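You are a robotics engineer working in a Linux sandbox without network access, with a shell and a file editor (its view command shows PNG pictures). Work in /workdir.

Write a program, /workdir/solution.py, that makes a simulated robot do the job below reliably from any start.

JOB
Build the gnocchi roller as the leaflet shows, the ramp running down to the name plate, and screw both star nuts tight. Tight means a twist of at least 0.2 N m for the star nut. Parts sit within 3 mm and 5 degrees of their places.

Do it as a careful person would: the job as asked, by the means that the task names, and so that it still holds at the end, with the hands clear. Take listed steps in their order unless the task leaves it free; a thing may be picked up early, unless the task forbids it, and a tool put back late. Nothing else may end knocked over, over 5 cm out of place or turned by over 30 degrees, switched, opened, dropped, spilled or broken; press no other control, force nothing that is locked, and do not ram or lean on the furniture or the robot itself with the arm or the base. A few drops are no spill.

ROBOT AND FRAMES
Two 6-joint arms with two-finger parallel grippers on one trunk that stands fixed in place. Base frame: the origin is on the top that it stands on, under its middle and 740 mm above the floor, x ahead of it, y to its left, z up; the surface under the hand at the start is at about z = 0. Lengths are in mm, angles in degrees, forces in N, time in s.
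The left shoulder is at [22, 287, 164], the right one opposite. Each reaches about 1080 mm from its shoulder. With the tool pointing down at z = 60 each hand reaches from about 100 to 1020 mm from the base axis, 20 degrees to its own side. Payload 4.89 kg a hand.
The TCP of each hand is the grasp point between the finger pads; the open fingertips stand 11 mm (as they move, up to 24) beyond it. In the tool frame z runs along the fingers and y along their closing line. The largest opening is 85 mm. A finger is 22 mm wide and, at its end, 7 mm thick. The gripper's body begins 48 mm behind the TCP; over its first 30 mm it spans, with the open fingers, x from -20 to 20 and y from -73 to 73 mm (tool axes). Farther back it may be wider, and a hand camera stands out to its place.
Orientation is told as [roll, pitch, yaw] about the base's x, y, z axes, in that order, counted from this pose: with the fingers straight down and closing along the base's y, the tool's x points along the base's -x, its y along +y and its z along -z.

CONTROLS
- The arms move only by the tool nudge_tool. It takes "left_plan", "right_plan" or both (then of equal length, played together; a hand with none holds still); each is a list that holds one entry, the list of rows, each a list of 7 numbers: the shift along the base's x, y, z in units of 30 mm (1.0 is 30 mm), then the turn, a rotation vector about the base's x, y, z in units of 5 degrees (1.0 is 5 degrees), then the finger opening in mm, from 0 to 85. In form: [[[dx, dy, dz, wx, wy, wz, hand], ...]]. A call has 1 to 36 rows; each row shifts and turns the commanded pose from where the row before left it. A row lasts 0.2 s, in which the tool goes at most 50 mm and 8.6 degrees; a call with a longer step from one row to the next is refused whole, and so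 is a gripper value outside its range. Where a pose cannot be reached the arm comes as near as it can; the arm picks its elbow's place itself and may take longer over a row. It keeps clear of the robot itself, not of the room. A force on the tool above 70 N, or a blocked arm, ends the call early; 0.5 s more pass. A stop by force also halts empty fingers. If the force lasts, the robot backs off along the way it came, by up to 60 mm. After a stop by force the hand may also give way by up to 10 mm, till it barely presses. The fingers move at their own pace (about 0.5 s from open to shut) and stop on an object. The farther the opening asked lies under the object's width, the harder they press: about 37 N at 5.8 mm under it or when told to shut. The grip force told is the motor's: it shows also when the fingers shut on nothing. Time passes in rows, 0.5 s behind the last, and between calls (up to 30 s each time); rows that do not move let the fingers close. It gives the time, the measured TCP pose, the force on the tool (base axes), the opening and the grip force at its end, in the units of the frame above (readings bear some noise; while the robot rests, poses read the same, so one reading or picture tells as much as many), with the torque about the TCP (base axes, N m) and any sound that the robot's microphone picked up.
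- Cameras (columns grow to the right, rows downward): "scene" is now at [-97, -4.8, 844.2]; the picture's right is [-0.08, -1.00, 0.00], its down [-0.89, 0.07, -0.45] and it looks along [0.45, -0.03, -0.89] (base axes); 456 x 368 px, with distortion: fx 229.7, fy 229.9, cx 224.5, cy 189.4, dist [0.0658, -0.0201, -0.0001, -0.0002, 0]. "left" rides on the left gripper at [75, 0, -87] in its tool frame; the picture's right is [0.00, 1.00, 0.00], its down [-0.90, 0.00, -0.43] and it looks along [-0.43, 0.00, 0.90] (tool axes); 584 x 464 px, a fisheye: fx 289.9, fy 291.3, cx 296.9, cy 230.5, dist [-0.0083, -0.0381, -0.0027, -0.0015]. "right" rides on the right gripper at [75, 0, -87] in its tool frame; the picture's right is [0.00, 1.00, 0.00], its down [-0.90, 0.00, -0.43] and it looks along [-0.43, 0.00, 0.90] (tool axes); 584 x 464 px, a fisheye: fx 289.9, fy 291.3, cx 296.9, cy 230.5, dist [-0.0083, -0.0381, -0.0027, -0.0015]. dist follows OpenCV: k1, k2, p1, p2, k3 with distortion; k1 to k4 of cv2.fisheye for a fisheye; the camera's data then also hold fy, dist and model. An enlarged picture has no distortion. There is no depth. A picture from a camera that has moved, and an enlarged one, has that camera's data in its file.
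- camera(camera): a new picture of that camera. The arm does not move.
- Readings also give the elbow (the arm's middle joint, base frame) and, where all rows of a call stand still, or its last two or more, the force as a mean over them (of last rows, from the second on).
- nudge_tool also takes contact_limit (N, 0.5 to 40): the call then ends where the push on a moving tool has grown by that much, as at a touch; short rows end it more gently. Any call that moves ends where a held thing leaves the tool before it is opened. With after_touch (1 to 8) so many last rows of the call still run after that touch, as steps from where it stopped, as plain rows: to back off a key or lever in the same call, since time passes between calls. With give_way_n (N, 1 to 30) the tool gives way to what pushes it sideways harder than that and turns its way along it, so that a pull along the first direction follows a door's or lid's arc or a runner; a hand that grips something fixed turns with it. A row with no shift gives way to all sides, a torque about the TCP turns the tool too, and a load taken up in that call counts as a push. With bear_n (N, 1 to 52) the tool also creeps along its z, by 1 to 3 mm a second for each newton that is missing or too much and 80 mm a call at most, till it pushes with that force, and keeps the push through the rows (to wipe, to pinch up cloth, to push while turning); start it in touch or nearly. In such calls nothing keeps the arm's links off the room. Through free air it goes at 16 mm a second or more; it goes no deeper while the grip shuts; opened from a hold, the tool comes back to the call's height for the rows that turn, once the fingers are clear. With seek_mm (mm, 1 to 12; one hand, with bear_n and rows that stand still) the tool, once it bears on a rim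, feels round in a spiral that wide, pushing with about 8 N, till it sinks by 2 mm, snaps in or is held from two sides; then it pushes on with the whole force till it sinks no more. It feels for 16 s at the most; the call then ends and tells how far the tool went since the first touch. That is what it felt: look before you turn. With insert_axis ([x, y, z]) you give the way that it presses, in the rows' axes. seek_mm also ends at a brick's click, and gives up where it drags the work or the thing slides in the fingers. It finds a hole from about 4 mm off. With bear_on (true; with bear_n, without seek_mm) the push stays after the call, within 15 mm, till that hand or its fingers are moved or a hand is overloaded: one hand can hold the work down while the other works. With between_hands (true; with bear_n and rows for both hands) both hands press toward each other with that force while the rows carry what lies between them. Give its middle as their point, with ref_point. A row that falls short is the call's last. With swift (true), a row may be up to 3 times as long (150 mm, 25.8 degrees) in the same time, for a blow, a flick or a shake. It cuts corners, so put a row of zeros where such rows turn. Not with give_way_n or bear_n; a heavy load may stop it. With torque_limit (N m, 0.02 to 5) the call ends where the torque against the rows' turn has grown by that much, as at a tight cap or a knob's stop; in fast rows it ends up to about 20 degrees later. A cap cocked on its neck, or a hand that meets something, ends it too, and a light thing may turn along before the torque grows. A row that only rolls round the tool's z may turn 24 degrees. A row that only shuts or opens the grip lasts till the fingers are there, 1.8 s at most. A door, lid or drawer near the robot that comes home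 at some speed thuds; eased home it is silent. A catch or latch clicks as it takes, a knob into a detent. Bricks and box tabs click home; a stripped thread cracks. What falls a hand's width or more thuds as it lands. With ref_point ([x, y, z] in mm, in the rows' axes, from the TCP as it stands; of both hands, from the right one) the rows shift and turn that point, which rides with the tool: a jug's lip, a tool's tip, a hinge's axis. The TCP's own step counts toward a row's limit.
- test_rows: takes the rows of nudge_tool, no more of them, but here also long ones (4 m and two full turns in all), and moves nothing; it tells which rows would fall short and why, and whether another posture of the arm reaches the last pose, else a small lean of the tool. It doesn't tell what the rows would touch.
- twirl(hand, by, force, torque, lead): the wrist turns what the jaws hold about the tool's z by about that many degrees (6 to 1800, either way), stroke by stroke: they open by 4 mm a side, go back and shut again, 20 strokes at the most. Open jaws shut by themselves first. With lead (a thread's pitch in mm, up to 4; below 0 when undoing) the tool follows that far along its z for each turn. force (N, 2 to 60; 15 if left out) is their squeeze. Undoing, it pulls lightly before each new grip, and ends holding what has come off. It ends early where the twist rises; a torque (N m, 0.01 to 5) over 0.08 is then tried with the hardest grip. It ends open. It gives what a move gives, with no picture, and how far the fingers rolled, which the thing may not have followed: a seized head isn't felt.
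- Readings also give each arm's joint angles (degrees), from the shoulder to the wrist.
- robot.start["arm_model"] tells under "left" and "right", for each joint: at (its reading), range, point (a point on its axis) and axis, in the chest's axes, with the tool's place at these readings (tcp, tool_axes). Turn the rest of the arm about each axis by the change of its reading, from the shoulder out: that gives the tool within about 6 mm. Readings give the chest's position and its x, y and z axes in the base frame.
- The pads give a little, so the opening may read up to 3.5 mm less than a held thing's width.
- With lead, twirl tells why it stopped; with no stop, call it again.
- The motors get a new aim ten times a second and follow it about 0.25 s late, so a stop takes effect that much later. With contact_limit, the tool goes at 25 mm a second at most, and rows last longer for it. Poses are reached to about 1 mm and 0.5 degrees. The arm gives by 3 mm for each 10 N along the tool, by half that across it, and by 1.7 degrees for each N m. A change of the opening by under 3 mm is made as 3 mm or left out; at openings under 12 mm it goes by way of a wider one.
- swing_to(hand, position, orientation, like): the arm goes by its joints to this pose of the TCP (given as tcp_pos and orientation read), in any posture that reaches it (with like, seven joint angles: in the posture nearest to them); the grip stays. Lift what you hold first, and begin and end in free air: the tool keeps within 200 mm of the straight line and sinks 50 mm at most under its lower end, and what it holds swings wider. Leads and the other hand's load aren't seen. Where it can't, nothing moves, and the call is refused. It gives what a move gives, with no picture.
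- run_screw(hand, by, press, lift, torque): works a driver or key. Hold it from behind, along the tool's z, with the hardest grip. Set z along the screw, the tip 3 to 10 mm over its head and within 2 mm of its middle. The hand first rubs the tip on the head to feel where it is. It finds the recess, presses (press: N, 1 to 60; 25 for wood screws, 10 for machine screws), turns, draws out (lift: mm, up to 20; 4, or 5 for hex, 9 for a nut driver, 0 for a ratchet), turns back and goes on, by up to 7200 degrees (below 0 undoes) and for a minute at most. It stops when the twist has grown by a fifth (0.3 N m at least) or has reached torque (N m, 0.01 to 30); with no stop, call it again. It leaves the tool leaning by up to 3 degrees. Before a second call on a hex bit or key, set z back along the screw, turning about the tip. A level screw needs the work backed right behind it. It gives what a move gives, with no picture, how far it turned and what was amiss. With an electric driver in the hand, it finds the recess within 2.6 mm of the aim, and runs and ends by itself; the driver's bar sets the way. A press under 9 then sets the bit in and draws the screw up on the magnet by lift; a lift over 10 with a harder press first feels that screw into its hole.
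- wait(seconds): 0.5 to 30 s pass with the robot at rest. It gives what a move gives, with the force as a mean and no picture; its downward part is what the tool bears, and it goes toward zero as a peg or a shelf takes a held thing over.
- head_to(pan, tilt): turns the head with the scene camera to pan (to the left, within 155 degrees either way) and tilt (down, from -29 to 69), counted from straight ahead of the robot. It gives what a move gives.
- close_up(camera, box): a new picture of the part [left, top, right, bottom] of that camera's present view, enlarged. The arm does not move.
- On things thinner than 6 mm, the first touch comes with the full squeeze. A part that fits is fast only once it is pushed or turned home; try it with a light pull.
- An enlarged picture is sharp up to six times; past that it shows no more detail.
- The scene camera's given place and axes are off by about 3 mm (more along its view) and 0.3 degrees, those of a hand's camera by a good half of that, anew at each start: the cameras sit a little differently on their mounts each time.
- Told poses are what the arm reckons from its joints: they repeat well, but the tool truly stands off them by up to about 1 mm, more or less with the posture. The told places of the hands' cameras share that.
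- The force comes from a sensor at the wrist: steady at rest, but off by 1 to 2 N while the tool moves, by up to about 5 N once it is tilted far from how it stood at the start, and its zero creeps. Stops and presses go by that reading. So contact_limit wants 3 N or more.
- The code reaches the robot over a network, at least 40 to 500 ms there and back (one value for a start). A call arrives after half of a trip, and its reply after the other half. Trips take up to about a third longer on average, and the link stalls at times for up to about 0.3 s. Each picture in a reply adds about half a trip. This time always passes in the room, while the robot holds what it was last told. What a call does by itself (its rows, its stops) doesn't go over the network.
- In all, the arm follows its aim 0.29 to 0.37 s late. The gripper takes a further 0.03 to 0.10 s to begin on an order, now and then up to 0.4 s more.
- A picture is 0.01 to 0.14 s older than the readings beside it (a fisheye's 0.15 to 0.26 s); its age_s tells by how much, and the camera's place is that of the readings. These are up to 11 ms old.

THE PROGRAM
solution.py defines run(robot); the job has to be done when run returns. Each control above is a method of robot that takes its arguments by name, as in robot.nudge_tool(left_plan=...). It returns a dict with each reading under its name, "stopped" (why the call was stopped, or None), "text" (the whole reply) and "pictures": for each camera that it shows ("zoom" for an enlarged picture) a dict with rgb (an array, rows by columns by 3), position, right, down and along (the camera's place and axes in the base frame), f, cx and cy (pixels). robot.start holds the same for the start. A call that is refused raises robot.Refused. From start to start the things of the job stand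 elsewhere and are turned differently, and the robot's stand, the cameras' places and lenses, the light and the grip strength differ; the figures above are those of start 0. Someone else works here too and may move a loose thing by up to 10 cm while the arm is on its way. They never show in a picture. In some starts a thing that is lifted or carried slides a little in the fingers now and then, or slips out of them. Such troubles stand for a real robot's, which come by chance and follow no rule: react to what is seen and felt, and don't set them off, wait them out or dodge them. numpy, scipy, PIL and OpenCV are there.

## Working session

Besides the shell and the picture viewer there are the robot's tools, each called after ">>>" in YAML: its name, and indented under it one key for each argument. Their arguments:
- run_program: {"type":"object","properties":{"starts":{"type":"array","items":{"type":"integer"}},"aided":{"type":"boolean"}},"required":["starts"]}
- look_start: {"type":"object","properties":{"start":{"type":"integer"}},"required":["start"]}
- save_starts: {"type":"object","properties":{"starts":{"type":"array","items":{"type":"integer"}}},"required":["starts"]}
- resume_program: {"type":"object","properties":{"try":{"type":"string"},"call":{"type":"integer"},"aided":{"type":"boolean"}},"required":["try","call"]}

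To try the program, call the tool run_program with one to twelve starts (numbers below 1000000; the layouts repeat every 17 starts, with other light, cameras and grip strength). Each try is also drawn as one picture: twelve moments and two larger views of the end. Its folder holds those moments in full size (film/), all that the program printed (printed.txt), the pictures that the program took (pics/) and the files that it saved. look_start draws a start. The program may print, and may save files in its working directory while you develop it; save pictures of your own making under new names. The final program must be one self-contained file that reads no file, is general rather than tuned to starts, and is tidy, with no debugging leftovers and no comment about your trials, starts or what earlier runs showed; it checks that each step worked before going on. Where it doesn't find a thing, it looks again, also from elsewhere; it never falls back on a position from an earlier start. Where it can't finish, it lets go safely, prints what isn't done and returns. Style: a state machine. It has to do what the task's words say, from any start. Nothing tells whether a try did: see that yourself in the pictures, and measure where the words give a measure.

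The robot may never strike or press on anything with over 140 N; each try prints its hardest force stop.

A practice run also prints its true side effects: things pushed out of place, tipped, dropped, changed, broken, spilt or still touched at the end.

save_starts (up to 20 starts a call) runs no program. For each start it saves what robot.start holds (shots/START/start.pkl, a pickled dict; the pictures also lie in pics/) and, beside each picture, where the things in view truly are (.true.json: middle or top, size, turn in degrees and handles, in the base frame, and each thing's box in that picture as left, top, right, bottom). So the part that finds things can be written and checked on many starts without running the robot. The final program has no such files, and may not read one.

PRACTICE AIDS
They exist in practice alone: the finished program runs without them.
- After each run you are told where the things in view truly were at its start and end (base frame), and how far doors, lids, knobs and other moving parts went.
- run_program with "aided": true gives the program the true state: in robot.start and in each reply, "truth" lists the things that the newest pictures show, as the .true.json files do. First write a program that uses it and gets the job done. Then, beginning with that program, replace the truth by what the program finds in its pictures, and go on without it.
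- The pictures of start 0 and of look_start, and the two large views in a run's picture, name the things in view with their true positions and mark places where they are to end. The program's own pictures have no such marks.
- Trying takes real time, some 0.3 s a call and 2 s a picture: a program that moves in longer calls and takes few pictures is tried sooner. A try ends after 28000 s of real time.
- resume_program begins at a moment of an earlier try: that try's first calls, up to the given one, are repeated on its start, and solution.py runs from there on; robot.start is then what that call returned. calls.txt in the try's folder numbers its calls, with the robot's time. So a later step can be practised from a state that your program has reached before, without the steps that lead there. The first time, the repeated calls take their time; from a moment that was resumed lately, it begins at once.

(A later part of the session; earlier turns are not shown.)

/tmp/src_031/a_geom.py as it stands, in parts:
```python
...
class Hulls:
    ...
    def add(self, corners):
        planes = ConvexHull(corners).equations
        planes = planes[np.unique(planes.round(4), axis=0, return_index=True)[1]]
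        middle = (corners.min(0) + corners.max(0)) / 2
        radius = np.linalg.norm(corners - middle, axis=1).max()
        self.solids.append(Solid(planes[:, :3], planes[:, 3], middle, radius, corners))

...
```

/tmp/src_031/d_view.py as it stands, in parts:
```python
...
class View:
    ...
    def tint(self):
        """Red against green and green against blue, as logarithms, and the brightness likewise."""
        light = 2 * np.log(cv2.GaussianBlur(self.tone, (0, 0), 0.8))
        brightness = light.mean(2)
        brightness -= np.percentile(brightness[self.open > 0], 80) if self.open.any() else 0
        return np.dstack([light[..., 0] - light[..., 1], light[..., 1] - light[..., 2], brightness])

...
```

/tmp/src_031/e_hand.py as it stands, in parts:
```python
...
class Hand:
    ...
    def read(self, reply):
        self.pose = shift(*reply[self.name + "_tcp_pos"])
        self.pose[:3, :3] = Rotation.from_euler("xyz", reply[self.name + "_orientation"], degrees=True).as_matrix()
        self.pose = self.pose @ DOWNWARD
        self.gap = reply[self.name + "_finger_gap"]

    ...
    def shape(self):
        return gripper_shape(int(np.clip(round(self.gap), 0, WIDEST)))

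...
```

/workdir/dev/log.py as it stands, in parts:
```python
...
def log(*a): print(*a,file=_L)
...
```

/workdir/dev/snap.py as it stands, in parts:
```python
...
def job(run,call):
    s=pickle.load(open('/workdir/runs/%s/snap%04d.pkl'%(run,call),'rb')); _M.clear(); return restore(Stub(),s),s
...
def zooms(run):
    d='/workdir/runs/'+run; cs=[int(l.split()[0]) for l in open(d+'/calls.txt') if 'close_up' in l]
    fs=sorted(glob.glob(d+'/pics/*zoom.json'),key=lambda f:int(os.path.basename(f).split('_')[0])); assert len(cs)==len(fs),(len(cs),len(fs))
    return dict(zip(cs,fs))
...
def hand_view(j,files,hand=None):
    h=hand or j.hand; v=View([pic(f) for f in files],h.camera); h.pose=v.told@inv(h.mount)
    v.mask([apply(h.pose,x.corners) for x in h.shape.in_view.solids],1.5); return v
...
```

View /workdir/view/a.png

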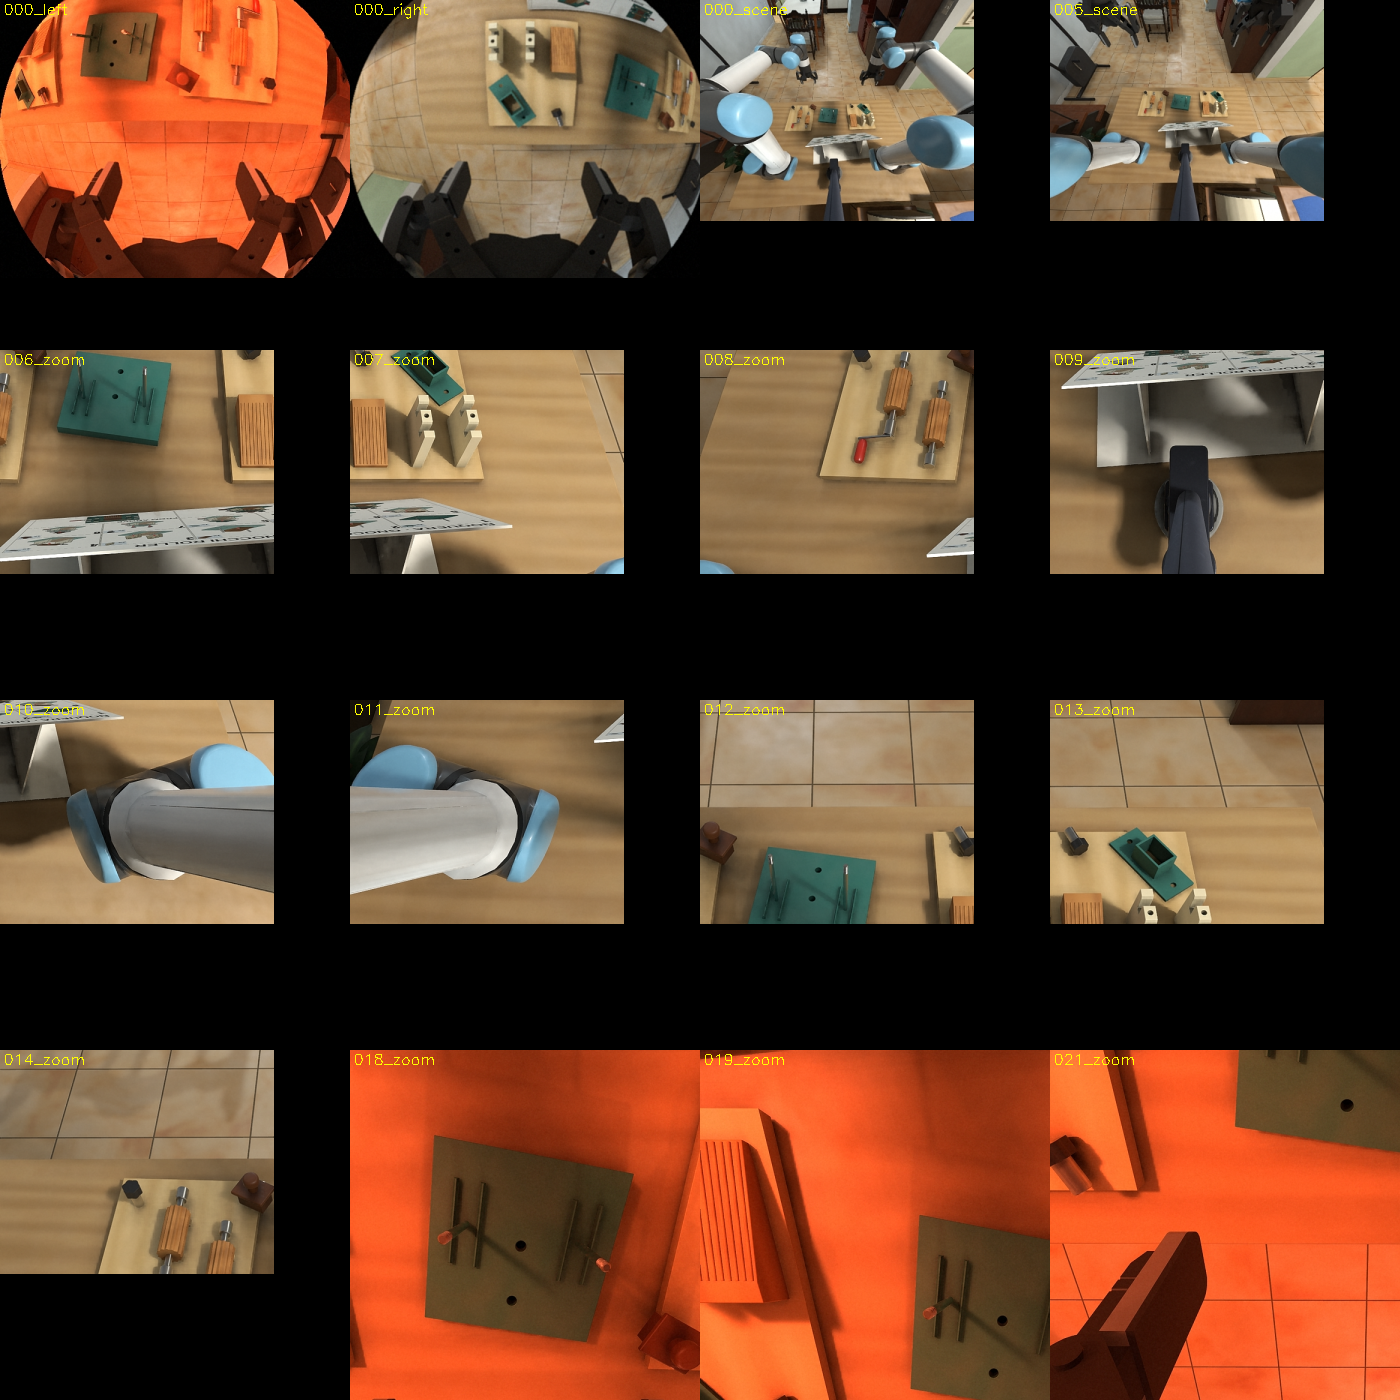

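>>> save_starts:
  starts: [1000,1001,1002,1003,1004,1005,1006,1007,1008,1009,1010,1011,1012,1013,1014,1015,1016,1017,1018,1019]

```text
shots/1000: start.pkl, pics/000_scene.true.json, pics/000_right.true.json, pics/000_left.true.json
shots/1001: start.pkl, pics/000_scene.true.json, pics/000_right.true.json, pics/000_left.true.json
shots/1002: start.pkl, pics/000_scene.true.json, pics/000_right.true.json, pics/000_left.true.json
shots/1003: start.pkl, pics/000_scene.true.json, pics/000_right.true.json, pics/000_left.true.json
shots/1004: start.pkl, pics/000_scene.true.json, pics/000_right.true.json, pics/000_left.true.json
shots/1005: start.pkl, pics/000_scene.true.json, pics/000_right.true.json, pics/000_left.true.json
shots/1006: start.pkl, pics/000_scene.true.json, pics/000_right.true.json, pics/000_left.true.json
shots/1007: start.pkl, pics/000_scene.true.json, pics/000_right.true.json, pics/000_left.true.json
shots/1008: start.pkl, pics/000_scene.true.json, pics/000_right.true.json, pics/000_left.true.json
shots/1009: start.pkl, pics/000_scene.true.json, pics/000_right.true.json, pics/000_left.true.json
shots/1010: start.pkl, pics/000_scene.true.json, pics/000_right.true.json, pics/000_left.true.json
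shots/1011: start.pkl, pics/000_scene.true.json, pics/000_right.true.json, pics/000_left.true.json
shots/1012: start.pkl, pics/000_scene.true.json, pics/000_right.true.json, pics/000_left.true.json
shots/1013: start.pkl, pics/000_scene.true.json, pics/000_right.true.json, pics/000_left.true.json
shots/1014: start.pkl, pics/000_scene.true.json, pics/000_right.true.json, pics/000_left.true.json
shots/1015: start.pkl, pics/000_scene.true.json, pics/000_right.true.json, pics/000_left.true.json
shots/1016: start.pkl, pics/000_scene.true.json, pics/000_right.true.json, pics/000_left.true.json
shots/1017: start.pkl, pics/000_scene.true.json, pics/000_right.true.json, pics/000_left.true.json
shots/1018: start.pkl, pics/000_scene.true.json, pics/000_right.true.json, pics/000_left.true.json
shots/1019: start.pkl, pics/000_scene.true.json, pics/000_right.true.json, pics/000_left.true.json
```

```bash
cd /workdir; ls shots | tr '\n' ' '; ls shots/1000 shots/1000/pics; df -h . | tail -1
```

```text
0 1 10 1000 1001 1002 1003 1004 1005 1006 1007 1008 1009 1010 1011 1012 1013 1014 1015 1016 1017 1018 1019 11 12 13 14 15 16 2 3 4 5 6 7 8 9 shots/1000:
pics
start.pkl

shots/1000/pics:
000_left.json
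000_left.png
000_left.true.json
000_right.json
000_right.png
000_right.true.json
000_scene.json
000_scene.png
000_scene.true.json
/dev/vda        252G  4.9G   77G   7% /
```

>>> save_starts:
  starts: [1020,1021,1022,1023,1024,1025,1026,1027,1028,1029,1030,1031,1032,1033,1034,1035,1036,1037,1038,1039]

```text
shots/1020: start.pkl, pics/000_scene.true.json, pics/000_right.true.json, pics/000_left.true.json
shots/1021: start.pkl, pics/000_scene.true.json, pics/000_right.true.json, pics/000_left.true.json
shots/1022: start.pkl, pics/000_scene.true.json, pics/000_right.true.json, pics/000_left.true.json
shots/1023: start.pkl, pics/000_scene.true.json, pics/000_right.true.json, pics/000_left.true.json
shots/1024: start.pkl, pics/000_scene.true.json, pics/000_right.true.json, pics/000_left.true.json
shots/1025: start.pkl, pics/000_scene.true.json, pics/000_right.true.json, pics/000_left.true.json
shots/1026: start.pkl, pics/000_scene.true.json, pics/000_right.true.json, pics/000_left.true.json
shots/1027: start.pkl, pics/000_scene.true.json, pics/000_right.true.json, pics/000_left.true.json
shots/1028: start.pkl, pics/000_scene.true.json, pics/000_right.true.json, pics/000_left.true.json
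shots/1029: start.pkl, pics/000_scene.true.json, pics/000_right.true.json, pics/000_left.true.json
shots/1030: start.pkl, pics/000_scene.true.json, pics/000_right.true.json, pics/000_left.true.json
shots/1031: start.pkl, pics/000_scene.true.json, pics/000_right.true.json, pics/000_left.true.json
shots/1032: start.pkl, pics/000_scene.true.json, pics/000_right.true.json, pics/000_left.true.json
shots/1033: start.pkl, pics/000_scene.true.json, pics/000_right.true.json, pics/000_left.true.json
shots/1034: start.pkl, pics/000_scene.true.json, pics/000_right.true.json, pics/000_left.true.json
shots/1035: start.pkl, pics/000_scene.true.json, pics/000_right.true.json, pics/000_left.true.json
shots/1036: start.pkl, pics/000_scene.true.json, pics/000_right.true.json, pics/000_left.true.json
shots/1037: start.pkl, pics/000_scene.true.json, pics/000_right.true.json, pics/000_left.true.json
shots/1038: start.pkl, pics/000_scene.true.json, pics/000_right.true.json, pics/000_left.true.json
shots/1039: start.pkl, pics/000_scene.true.json, pics/000_right.true.json, pics/000_left.true.json
```

>>> save_starts:
  starts: [1040,1041,1042,1043,1044,1045,1046,1047,1048,1049,1050,1051,1052,1053,1054,1055,1056,1057,1058,1059]

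```text
shots/1040: start.pkl, pics/000_scene.true.json, pics/000_right.true.json, pics/000_left.true.json
shots/1041: start.pkl, pics/000_scene.true.json, pics/000_right.true.json, pics/000_left.true.json
shots/1042: start.pkl, pics/000_scene.true.json, pics/000_right.true.json, pics/000_left.true.json
shots/1043: start.pkl, pics/000_scene.true.json, pics/000_right.true.json, pics/000_left.true.json
shots/1044: start.pkl, pics/000_scene.true.json, pics/000_right.true.json, pics/000_left.true.json
shots/1045: start.pkl, pics/000_scene.true.json, pics/000_right.true.json, pics/000_left.true.json
shots/1046: start.pkl, pics/000_scene.true.json, pics/000_right.true.json, pics/000_left.true.json
shots/1047: start.pkl, pics/000_scene.true.json, pics/000_right.true.json, pics/000_left.true.json
shots/1048: start.pkl, pics/000_scene.true.json, pics/000_right.true.json, pics/000_left.true.json
shots/1049: start.pkl, pics/000_scene.true.json, pics/000_right.true.json, pics/000_left.true.json
shots/1050: start.pkl, pics/000_scene.true.json, pics/000_right.true.json, pics/000_left.true.json
shots/1051: start.pkl, pics/000_scene.true.json, pics/000_right.true.json, pics/000_left.true.json
shots/1052: start.pkl, pics/000_scene.true.json, pics/000_right.true.json, pics/000_left.true.json
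shots/1053: start.pkl, pics/000_scene.true.json, pics/000_right.true.json, pics/000_left.true.json
shots/1054: start.pkl, pics/000_scene.true.json, pics/000_right.true.json, pics/000_left.true.json
shots/1055: start.pkl, pics/000_scene.true.json, pics/000_right.true.json, pics/000_left.true.json
shots/1056: start.pkl, pics/000_scene.true.json, pics/000_right.true.json, pics/000_left.true.json
shots/1057: start.pkl, pics/000_scene.true.json, pics/000_right.true.json, pics/000_left.true.json
shots/1058: start.pkl, pics/000_scene.true.json, pics/000_right.true.json, pics/000_left.true.json
shots/1059: start.pkl, pics/000_scene.true.json, pics/000_right.true.json, pics/000_left.true.json
```

>>> save_starts:
  starts: [1060,1061,1062,1063,1064,1065,1066,1067,1068,1069,1070,1071,1072,1073,1074,1075,1076,1077,1078,1079]

```text
shots/1060: start.pkl, pics/000_scene.true.json, pics/000_right.true.json, pics/000_left.true.json
shots/1061: start.pkl, pics/000_scene.true.json, pics/000_right.true.json, pics/000_left.true.json
shots/1062: start.pkl, pics/000_scene.true.json, pics/000_right.true.json, pics/000_left.true.json
shots/1063: start.pkl, pics/000_scene.true.json, pics/000_right.true.json, pics/000_left.true.json
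shots/1064: start.pkl, pics/000_scene.true.json, pics/000_right.true.json, pics/000_left.true.json
shots/1065: start.pkl, pics/000_scene.true.json, pics/000_right.true.json, pics/000_left.true.json
shots/1066: start.pkl, pics/000_scene.true.json, pics/000_right.true.json, pics/000_left.true.json
shots/1067: start.pkl, pics/000_scene.true.json, pics/000_right.true.json, pics/000_left.true.json
shots/1068: start.pkl, pics/000_scene.true.json, pics/000_right.true.json, pics/000_left.true.json
shots/1069: start.pkl, pics/000_scene.true.json, pics/000_right.true.json, pics/000_left.true.json
shots/1070: start.pkl, pics/000_scene.true.json, pics/000_right.true.json, pics/000_left.true.json
shots/1071: start.pkl, pics/000_scene.true.json, pics/000_right.true.json, pics/000_left.true.json
shots/1072: start.pkl, pics/000_scene.true.json, pics/000_right.true.json, pics/000_left.true.json
shots/1073: start.pkl, pics/000_scene.true.json, pics/000_right.true.json, pics/000_left.true.json
shots/1074: start.pkl, pics/000_scene.true.json, pics/000_right.true.json, pics/000_left.true.json
shots/1075: start.pkl, pics/000_scene.true.json, pics/000_right.true.json, pics/000_left.true.json
shots/1076: start.pkl, pics/000_scene.true.json, pics/000_right.true.json, pics/000_left.true.json
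shots/1077: start.pkl, pics/000_scene.true.json, pics/000_right.true.json, pics/000_left.true.json
shots/1078: start.pkl, pics/000_scene.true.json, pics/000_right.true.json, pics/000_left.true.json
shots/1079: start.pkl, pics/000_scene.true.json, pics/000_right.true.json, pics/000_left.true.json
```

>>> save_starts:
  starts: [1080,1081,1082,1083,1084,1085,1086,1087,1088,1089,1090,1091,1092,1093,1094,1095,1096,1097,1098,1099]

```text
shots/1080: start.pkl, pics/000_scene.true.json, pics/000_right.true.json, pics/000_left.true.json
shots/1081: start.pkl, pics/000_scene.true.json, pics/000_right.true.json, pics/000_left.true.json
shots/1082: start.pkl, pics/000_scene.true.json, pics/000_right.true.json, pics/000_left.true.json
shots/1083: start.pkl, pics/000_scene.true.json, pics/000_right.true.json, pics/000_left.true.json
shots/1084: start.pkl, pics/000_scene.true.json, pics/000_right.true.json, pics/000_left.true.json
shots/1085: start.pkl, pics/000_scene.true.json, pics/000_right.true.json, pics/000_left.true.json
shots/1086: start.pkl, pics/000_scene.true.json, pics/000_right.true.json, pics/000_left.true.json
shots/1087: start.pkl, pics/000_scene.true.json, pics/000_right.true.json, pics/000_left.true.json
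shots/1088: start.pkl, pics/000_scene.true.json, pics/000_right.true.json, pics/000_left.true.json
shots/1089: start.pkl, pics/000_scene.true.json, pics/000_right.true.json, pics/000_left.true.json
shots/1090: start.pkl, pics/000_scene.true.json, pics/000_right.true.json, pics/000_left.true.json
shots/1091: start.pkl, pics/000_scene.true.json, pics/000_right.true.json, pics/000_left.true.json
shots/1092: start.pkl, pics/000_scene.true.json, pics/000_right.true.json, pics/000_left.true.json
shots/1093: start.pkl, pics/000_scene.true.json, pics/000_right.true.json, pics/000_left.true.json
shots/1094: start.pkl, pics/000_scene.true.json, pics/000_right.true.json, pics/000_left.true.json
shots/1095: start.pkl, pics/000_scene.true.json, pics/000_right.true.json, pics/000_left.true.json
shots/1096: start.pkl, pics/000_scene.true.json, pics/000_right.true.json, pics/000_left.true.json
shots/1097: start.pkl, pics/000_scene.true.json, pics/000_right.true.json, pics/000_left.true.json
shots/1098: start.pkl, pics/000_scene.true.json, pics/000_right.true.json, pics/000_left.true.json
shots/1099: start.pkl, pics/000_scene.true.json, pics/000_right.true.json, pics/000_left.true.json
```

>>> save_starts:
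  starts: [1100,1101,1102,1103,1104,1105,1106,1107,1108,1109,1110,1111,1112,1113,1114,1115,1116,1117,1118,1119]

```text
shots/1100: start.pkl, pics/000_scene.true.json, pics/000_right.true.json, pics/000_left.true.json
shots/1101: start.pkl, pics/000_scene.true.json, pics/000_right.true.json, pics/000_left.true.json
shots/1102: start.pkl, pics/000_scene.true.json, pics/000_right.true.json, pics/000_left.true.json
shots/1103: start.pkl, pics/000_scene.true.json, pics/000_right.true.json, pics/000_left.true.json
shots/1104: start.pkl, pics/000_scene.true.json, pics/000_right.true.json, pics/000_left.true.json
shots/1105: start.pkl, pics/000_scene.true.json, pics/000_right.true.json, pics/000_left.true.json
shots/1106: start.pkl, pics/000_scene.true.json, pics/000_right.true.json, pics/000_left.true.json
shots/1107: start.pkl, pics/000_scene.true.json, pics/000_right.true.json, pics/000_left.true.json
shots/1108: start.pkl, pics/000_scene.true.json, pics/000_right.true.json, pics/000_left.true.json
shots/1109: start.pkl, pics/000_scene.true.json, pics/000_right.true.json, pics/000_left.true.json
shots/1110: start.pkl, pics/000_scene.true.json, pics/000_right.true.json, pics/000_left.true.json
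shots/1111: start.pkl, pics/000_scene.true.json, pics/000_right.true.json, pics/000_left.true.json
shots/1112: start.pkl, pics/000_scene.true.json, pics/000_right.true.json, pics/000_left.true.json
shots/1113: start.pkl, pics/000_scene.true.json, pics/000_right.true.json, pics/000_left.true.json
shots/1114: start.pkl, pics/000_scene.true.json, pics/000_right.true.json, pics/000_left.true.json
shots/1115: start.pkl, pics/000_scene.true.json, pics/000_right.true.json, pics/000_left.true.json
shots/1116: start.pkl, pics/000_scene.true.json, pics/000_right.true.json, pics/000_left.true.json
shots/1117: start.pkl, pics/000_scene.true.json, pics/000_right.true.json, pics/000_left.true.json
shots/1118: start.pkl, pics/000_scene.true.json, pics/000_right.true.json, pics/000_left.true.json
shots/1119: start.pkl, pics/000_scene.true.json, pics/000_right.true.json, pics/000_left.true.json
```

>>> save_starts:
  starts: [1120,1121,1122,1123,1124,1125,1126,1127,1128,1129,1130,1131,1132,1133,1134,1135,1136,1137,1138,1139]

```text
shots/1120: start.pkl, pics/000_scene.true.json, pics/000_right.true.json, pics/000_left.true.json
shots/1121: start.pkl, pics/000_scene.true.json, pics/000_right.true.json, pics/000_left.true.json
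shots/1122: start.pkl, pics/000_scene.true.json, pics/000_right.true.json, pics/000_left.true.json
shots/1123: start.pkl, pics/000_scene.true.json, pics/000_right.true.json, pics/000_left.true.json
shots/1124: start.pkl, pics/000_scene.true.json, pics/000_right.true.json, pics/000_left.true.json
shots/1125: start.pkl, pics/000_scene.true.json, pics/000_right.true.json, pics/000_left.true.json
shots/1126: start.pkl, pics/000_scene.true.json, pics/000_right.true.json, pics/000_left.true.json
shots/1127: start.pkl, pics/000_scene.true.json, pics/000_right.true.json, pics/000_left.true.json
shots/1128: start.pkl, pics/000_scene.true.json, pics/000_right.true.json, pics/000_left.true.json
shots/1129: start.pkl, pics/000_scene.true.json, pics/000_right.true.json, pics/000_left.true.json
shots/1130: start.pkl, pics/000_scene.true.json, pics/000_right.true.json, pics/000_left.true.json
shots/1131: start.pkl, pics/000_scene.true.json, pics/000_right.true.json, pics/000_left.true.json
shots/1132: start.pkl, pics/000_scene.true.json, pics/000_right.true.json, pics/000_left.true.json
shots/1133: start.pkl, pics/000_scene.true.json, pics/000_right.true.json, pics/000_left.true.json
shots/1134: start.pkl, pics/000_scene.true.json, pics/000_right.true.json, pics/000_left.true.json
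shots/1135: start.pkl, pics/000_scene.true.json, pics/000_right.true.json, pics/000_left.true.json
shots/1136: start.pkl, pics/000_scene.true.json, pics/000_right.true.json, pics/000_left.true.json
shots/1137: start.pkl, pics/000_scene.true.json, pics/000_right.true.json, pics/000_left.true.json
shots/1138: start.pkl, pics/000_scene.true.json, pics/000_right.true.json, pics/000_left.true.json
shots/1139: start.pkl, pics/000_scene.true.json, pics/000_right.true.json, pics/000_left.true.json
```

>>> save_starts:
  starts: [1140,1141,1142,1143,1144,1145,1146,1147,1148,1149,1150,1151,1152,1153,1154,1155,1156,1157,1158,1159]

```text
shots/1140: start.pkl, pics/000_scene.true.json, pics/000_right.true.json, pics/000_left.true.json
shots/1141: start.pkl, pics/000_scene.true.json, pics/000_right.true.json, pics/000_left.true.json
shots/1142: start.pkl, pics/000_scene.true.json, pics/000_right.true.json, pics/000_left.true.json
shots/1143: start.pkl, pics/000_scene.true.json, pics/000_right.true.json, pics/000_left.true.json
shots/1144: start.pkl, pics/000_scene.true.json, pics/000_right.true.json, pics/000_left.true.json
shots/1145: start.pkl, pics/000_scene.true.json, pics/000_right.true.json, pics/000_left.true.json
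shots/1146: start.pkl, pics/000_scene.true.json, pics/000_right.true.json, pics/000_left.true.json
shots/1147: start.pkl, pics/000_scene.true.json, pics/000_right.true.json, pics/000_left.true.json
shots/1148: start.pkl, pics/000_scene.true.json, pics/000_right.true.json, pics/000_left.true.json
shots/1149: start.pkl, pics/000_scene.true.json, pics/000_right.true.json, pics/000_left.true.json
shots/1150: start.pkl, pics/000_scene.true.json, pics/000_right.true.json, pics/000_left.true.json
shots/1151: start.pkl, pics/000_scene.true.json, pics/000_right.true.json, pics/000_left.true.json
shots/1152: start.pkl, pics/000_scene.true.json, pics/000_right.true.json, pics/000_left.true.json
shots/1153: start.pkl, pics/000_scene.true.json, pics/000_right.true.json, pics/000_left.true.json
shots/1154: start.pkl, pics/000_scene.true.json, pics/000_right.true.json, pics/000_left.true.json
shots/1155: start.pkl, pics/000_scene.true.json, pics/000_right.true.json, pics/000_left.true.json
shots/1156: start.pkl, pics/000_scene.true.json, pics/000_right.true.json, pics/000_left.true.json
shots/1157: start.pkl, pics/000_scene.true.json, pics/000_right.true.json, pics/000_left.true.json
shots/1158: start.pkl, pics/000_scene.true.json, pics/000_right.true.json, pics/000_left.true.json
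shots/1159: start.pkl, pics/000_scene.true.json, pics/000_right.true.json, pics/000_left.true.json
```

```bash
cd /workdir; cat > dev/t_casts.py <<'E'
import glob,cv2,numpy as np,os
rows=[]
dirs=sorted(glob.glob('shots/*'))+sorted(glob.glob('runs/*_start*'))
seen=set()
for d in dirs:
    n=int(d.split('start')[-1].split('/')[-1].split('_')[0])
    if n in seen or not os.path.exists(d+'/pics/000_left.png'): continue
    seen.add(n)
    for c in('scene','left','right'):
        im=cv2.imread(f'{d}/pics/000_{c}.png')[...,::-1].astype(float)
        h,w=im.shape[:2]; im=im[h//8:h*5//8,w//4:w*3//4].reshape(-1,3)
        L=np.log(im+4); rows.append((n,c,np.median(L[:,0]-L[:,1]),np.median(L[:,1]-L[:,2]),im.mean(),(im.max(1)>250).mean(),d))
print(len(seen))
a=np.array([r[2:6] for r in rows]); print(np.percentile(a,[0,1,5,25,50,75,95,99,100],axis=0).round(2))
med=np.median(a,0); 
for r,x in zip(rows,a):
    if abs(x[0]-med[0])>0.2 or abs(x[1]-med[1])>0.33 or x[2]<50 or x[2]>185 or x[3]>0.15: print(r[0],r[1],x.round(2),r[6])
E
python3 dev/t_casts.py
```

```text
213
[[3.0000e-02 1.2000e-01 6.1720e+01 0.0000e+00]
 [7.0000e-02 1.5000e-01 8.2430e+01 0.0000e+00]
 [1.0000e-01 1.7000e-01 8.9910e+01 0.0000e+00]
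 [1.2000e-01 2.2000e-01 1.0436e+02 0.0000e+00]
 [1.5000e-01 2.6000e-01 1.1824e+02 0.0000e+00]
 [1.7000e-01 2.9000e-01 1.3262e+02 0.0000e+00]
 [2.1000e-01 3.4000e-01 1.5344e+02 6.0000e-02]
 [2.3000e-01 3.6000e-01 1.7297e+02 1.4000e-01]
 [8.4000e-01 8.0000e-01 1.8321e+02 6.2000e-01]]
1052 right [  0.21   0.36 180.32   0.62] shots/1052
1096 right [1.8000e-01 3.1000e-01 1.7033e+02 1.6000e-01] shots/1096
1132 left [  0.2    0.26 165.79   0.2 ] shots/1132
26 right [1.7000e-01 3.5000e-01 1.7955e+02 3.9000e-01] runs/027_start26
30 left [  0.22   0.3  183.21   0.38] runs/027_start30
79 left [  0.84   0.8  122.46   0.56] runs/031_start79
```

```bash
cd /workdir && cat dev/snap.py dev/dbg.py dev/mk.sh dev/res.sh dev/stress.py; sed -n 1,30p runs/031_start79/calls.txt | cut -c1-150
```

```text
exec(open('/workdir/dev/common.py').read())
_src=open('/workdir/dev/log.py').read()
exec(_src[_src.index('_C=[0]'):_src.index('def run(robot)')])
def f1(v): return '['+' '.join('%.1f'%x for x in np.ravel(v))+']'
def ps(p): return 'None' if p is None else '%s tilt%.0f yaw%.0f'%(f1(p[:3,3]),angle_between(p[:3,2],UP),heading(p[:2,0]))
class Stub:
    class Refused(Exception): pass
    def test_rows(s,**k): return {'text':'ok'}
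def job(run,call):
    s=pickle.load(open('/workdir/runs/%s/snap%04d.pkl'%(run,call),'rb')); _M.clear(); return restore(Stub(),s),s
def calls(run): return sorted(int(f[-8:-4]) for f in glob.glob('/workdir/runs/%s/snap*.pkl'%run))
def link_gaps(j,hand,pose):
    out=[]
    for k,(a,b,r) in enumerate(hand.arm.posture(pose[None])[2]):
        c=a[0]+np.linspace(0,1,40)[:,None]*(b-a)[0]
        for t in j.world.standing():
            P=apply(t.pose,t.shape.points); d=cKDTree(P).query(c); i=d[0].argmin(); out.append((round(d[0][i]-r,1),k,t.kind.name,'%.2f'%(i/39),f1(P[d[1][i]])))
    return sorted(out)
def zooms(run):
    d='/workdir/runs/'+run; cs=[int(l.split()[0]) for l in open(d+'/calls.txt') if 'close_up' in l]
    fs=sorted(glob.glob(d+'/pics/*zoom.json'),key=lambda f:int(os.path.basename(f).split('_')[0])); assert len(cs)==len(fs),(len(cs),len(fs))
    return dict(zip(cs,fs))
def pic(f):
    p=json.load(open(f)); p['rgb']=cv2.imread(f[:-4]+'png')[:,:,::-1].copy(); return p
def hand_view(j,files,hand=None):
    h=hand or j.hand; v=View([pic(f) for f in files],h.camera); h.pose=v.told@inv(h.mount)
    v.mask([apply(h.pose,x.corners) for x in h.shape.in_view.solids],1.5); return v
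def holds(run,kinds=None):
    """(job, view, call) for each picture taken of a held part"""
    Z=zooms(run); C=calls(run)
    for a,b in zip(C,C[1:]):
        s=pickle.load(open('/workdir/runs/%s/snap%04d.pkl'%(run,a),'rb'))
        if s['state'] in('INSERT','SET_DOWN'):
            j,s=job(run,a)
            if kinds and j.part.kind not in kinds: continue
            for c in Z:
                if a<c<=b and not(c-1 in Z): yield j,hand_view(j,[Z[c]]),c
def show(ims,cols=3,name='a',size=500):
    ims=[cv2.resize(i,(size,size)) for i in ims]; ims+=[ims[0]*0]*(-len(ims)%cols)
    cv2.imwrite('/workdir/view/%s.png'%name,np.vstack([np.hstack(ims[i:i+cols]) for i in range(0,len(ims),cols)]))


import pickle
np.set_printoptions(precision=2,suppress=True,linewidth=200)
def draw(view,items,others=Hulls()):
    im=view.rgb[:,:,::-1].copy(); im[view.open==0]=im[view.open==0]//4*3+np.array([40,0,0],np.uint8)
    for shape,pose,*txt in items:
        idx=edges_in_view(shape,pose,view,others)
        for q in view.project(apply(pose,shape.edge_points[idx])): cv2.circle(im,tuple((q*16).astype(int)),6,(255,0,255),-1,cv2.LINE_AA,4)
        if txt: cv2.putText(im,txt[0],tuple(view.project(pose[None,:3,3])[0].clip(10,view.size-30).astype(int)),0,0.5,(0,255,255),1)
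    return im
#!/bin/bash
# mk.sh [extra files...] : solution.py = src/* + extras
cd /workdir && cat src/*.py "$@" > solution.py && python3 -m py_compile solution.py && wc -l solution.py
#!/bin/bash
# res.sh run call [hook.py] : debug build that resumes from a snapshot
cd /workdir; python3 -c "
import base64,zlib
print('_RESUME=%r'%base64.b64encode(zlib.compress(open('runs/$1/snap%04d.pkl'%$2,'rb').read())).decode())" > /tmp/resume_blob.py
dev/mk.sh dev/dbg.py dev/log.py /tmp/resume_blob.py $3


# practice only: lets each part fall once, somewhere on its way
_DROPPED=set(); _SEED=1; _SHARE=0.4
@wrapm(Job,'carry')
def _(old,j):
    hand=j.hand; rng=np.random.default_rng([_SEED,len(j.steps),int(abs(j.robot.start['left_tcp_pos'][1])*10)])
    if j.step.name in _DROPPED or j.purpose is not Purpose.MOUNT or rng.random()>_SHARE: return old(j)
    _DROPPED.add(j.step.name)
    hand.feel(lifted(hand.pose,22),20,step=5)
    stops=j.room().route(hand.pose,j.room().above(j.plan.place@inv(j.hold),j.hold),j.hold)
    if stops is None: return old(j)
    poses=[hand.pose,*hand.sweep([hand.pose,*stops])]; k=int(np.clip((0.15+0.85*rng.random())*len(poses),2,min(32,len(poses)-1)))
    rows=rows_through(poses[:k+1],hand.opening); rows[-1][6]=min(85.0,j.plan.grasp.width+25); rows+=[[0.0]*6+[rows[-1][6]]]*2
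    j.body.call('nudge_tool',**{hand.name+'_plan':[rows]}); hand.trail+=poses[:k+1]; hand.opening=rows[-1][6]
    log('    DROP',j.step.name,'row',k,'of',len(poses),f1(hand.pose[:3,3]))
    if hand.pose[2,3]<j.room().above(hand.pose,headroom=10)[2,3]: hand.feel(lifted(hand.pose,40),20,step=8)
    hand.grip(j.plan.grasp.width-SQUEEZE); raise Setback('dropped on purpose')
1 3.7 s nudge_tool
2 6.8 s nudge_tool
3 8.0 s head_to
4 8.1 s camera
5 8.3 s close_up
6 8.5 s close_up
7 8.7 s close_up
8 8.9 s close_up
9 9.1 s close_up
10 9.3 s close_up
11 9.5 s close_up
12 9.7 s close_up
13 9.9 s close_up
14 17.2 s test_rows
15 21.5 s nudge_tool
16 21.6 s close_up
17 22.6 s close_up
18 22.8 s close_up
19 23.0 s close_up
20 23.2 s close_up
21 29.9 s nudge_tool
22 31.2 s nudge_tool
23 32.4 s head_to
24 32.5 s camera
25 32.7 s close_up
26 32.9 s close_up
27 33.1 s close_up
28 33.3 s close_up
29 33.5 s close_up
30 33.6 s close_up
```

```bash
cd /workdir && export OMP_NUM_THREADS=1 OPENBLAS_NUM_THREADS=1 && cat dev/common.py && cat > /tmp/t.py <<'E'
exec(open('/workdir/dev/snap.py').read())
run='031_start79'; Z=zooms(run); j,s=job(run,13); h=j.body.hands[0]
v=hand_view(j,[Z[c] for c in(17,18,19,20)],h); print(v.size)
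cv2.imwrite('view/a.png',v.rgb[...,::-1])
v1=hand_view(j,[Z[16]],h)
for n,(x,y) in dict(table=(60,400),tablesh=(400,100),base=(300,250),pusher=(560,500),board=(560,400),tab2=(300,550)).items(): print(n,v1.rgb[y-3:y+4,x-3:x+4].reshape(-1,3).mean(0).round(),v1.tint[y,x].round(2))
E
rm -f view/a.png; python3 /tmp/t.py
```

```text
import pickle,time,glob,sys,os,json
for f in sorted(glob.glob('/workdir/src/*.py'))+['/workdir/dev/dbg.py']: exec(compile(open(f).read(),f,'exec'))
KIND={'gnocchi roller base':BASE,'ridged ramp':RAMP,'side frame':FRAME,'plain roller':PLAIN_ROLLER,'crank roller':CRANK_ROLLER,'hopper':HOPPER,'dough pusher':PUSHER,'star nut':NUT,'gnocchi roller leaflet':LEAFLET,'side frame board':FRAME_BOARD,'roller board':ROLLER_BOARD}
MOUNT=shift(*CAMERA_PLACE)@rot_y(-CAMERA_TILT)@rot_z(90)
def mkview(pics,arms,hand=None):
    cam=Camera.__new__(Camera); cam.correction=np.eye(4); cam.table_tint=np.array([0.18,0.33]); v=View(pics,cam)
    for h in (HANDS if hand is None else (hand,)):
        T=shift(330,260 if h=='left' else -260,580)@DOWNWARD if hand is None else v.told@inv(MOUNT)
        v.mask([apply(T,s.corners) for s in gripper_shape(85).in_view.solids],1.5 if hand else 8)
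        if not hand:
            ball=unit(np.array(list(itertools.product((-1,0,1),repeat=3))))
            v.mask([np.r_[a[0]+ball*rr,b[0]+ball*rr] for a,b,rr in arms[h].posture(T[None])[2]],10)
    if not hand: v.mask([s.corners for s in MAST.shape.hulls.solids],8)
    cam.balance(v)
    return v
def loadviews(d):
    out,am,chest=pickle.load(open(d+'/survey.pkl','rb')); arms={h:Arm(am[h],np.array(chest)) for h in HANDS}
    views=[('scene',mkview([p for tag,p,r in out if tag=='tile'],arms))]
    for i,(tag,p,r) in enumerate(out):
        if tag in('wide','near'):
            h='right' if i<11 else 'left'; views.append((h,mkview([p],arms,h)))
    return views
[1402 1262]
table [246.  86.  34.] [1.03 0.84 0.04]
tablesh [171.  57.  20.] [ 1.05  0.96 -0.37]
base [75. 52. 27.] [ 0.34  0.58 -0.55]
pusher [128.  30.   8.] [ 1.38  1.13 -0.93]
board [210.  76.  30.] [ 0.98  0.85 -0.08]
tab2 [232.  79.  30.] [ 1.04  0.9  -0.04]
```

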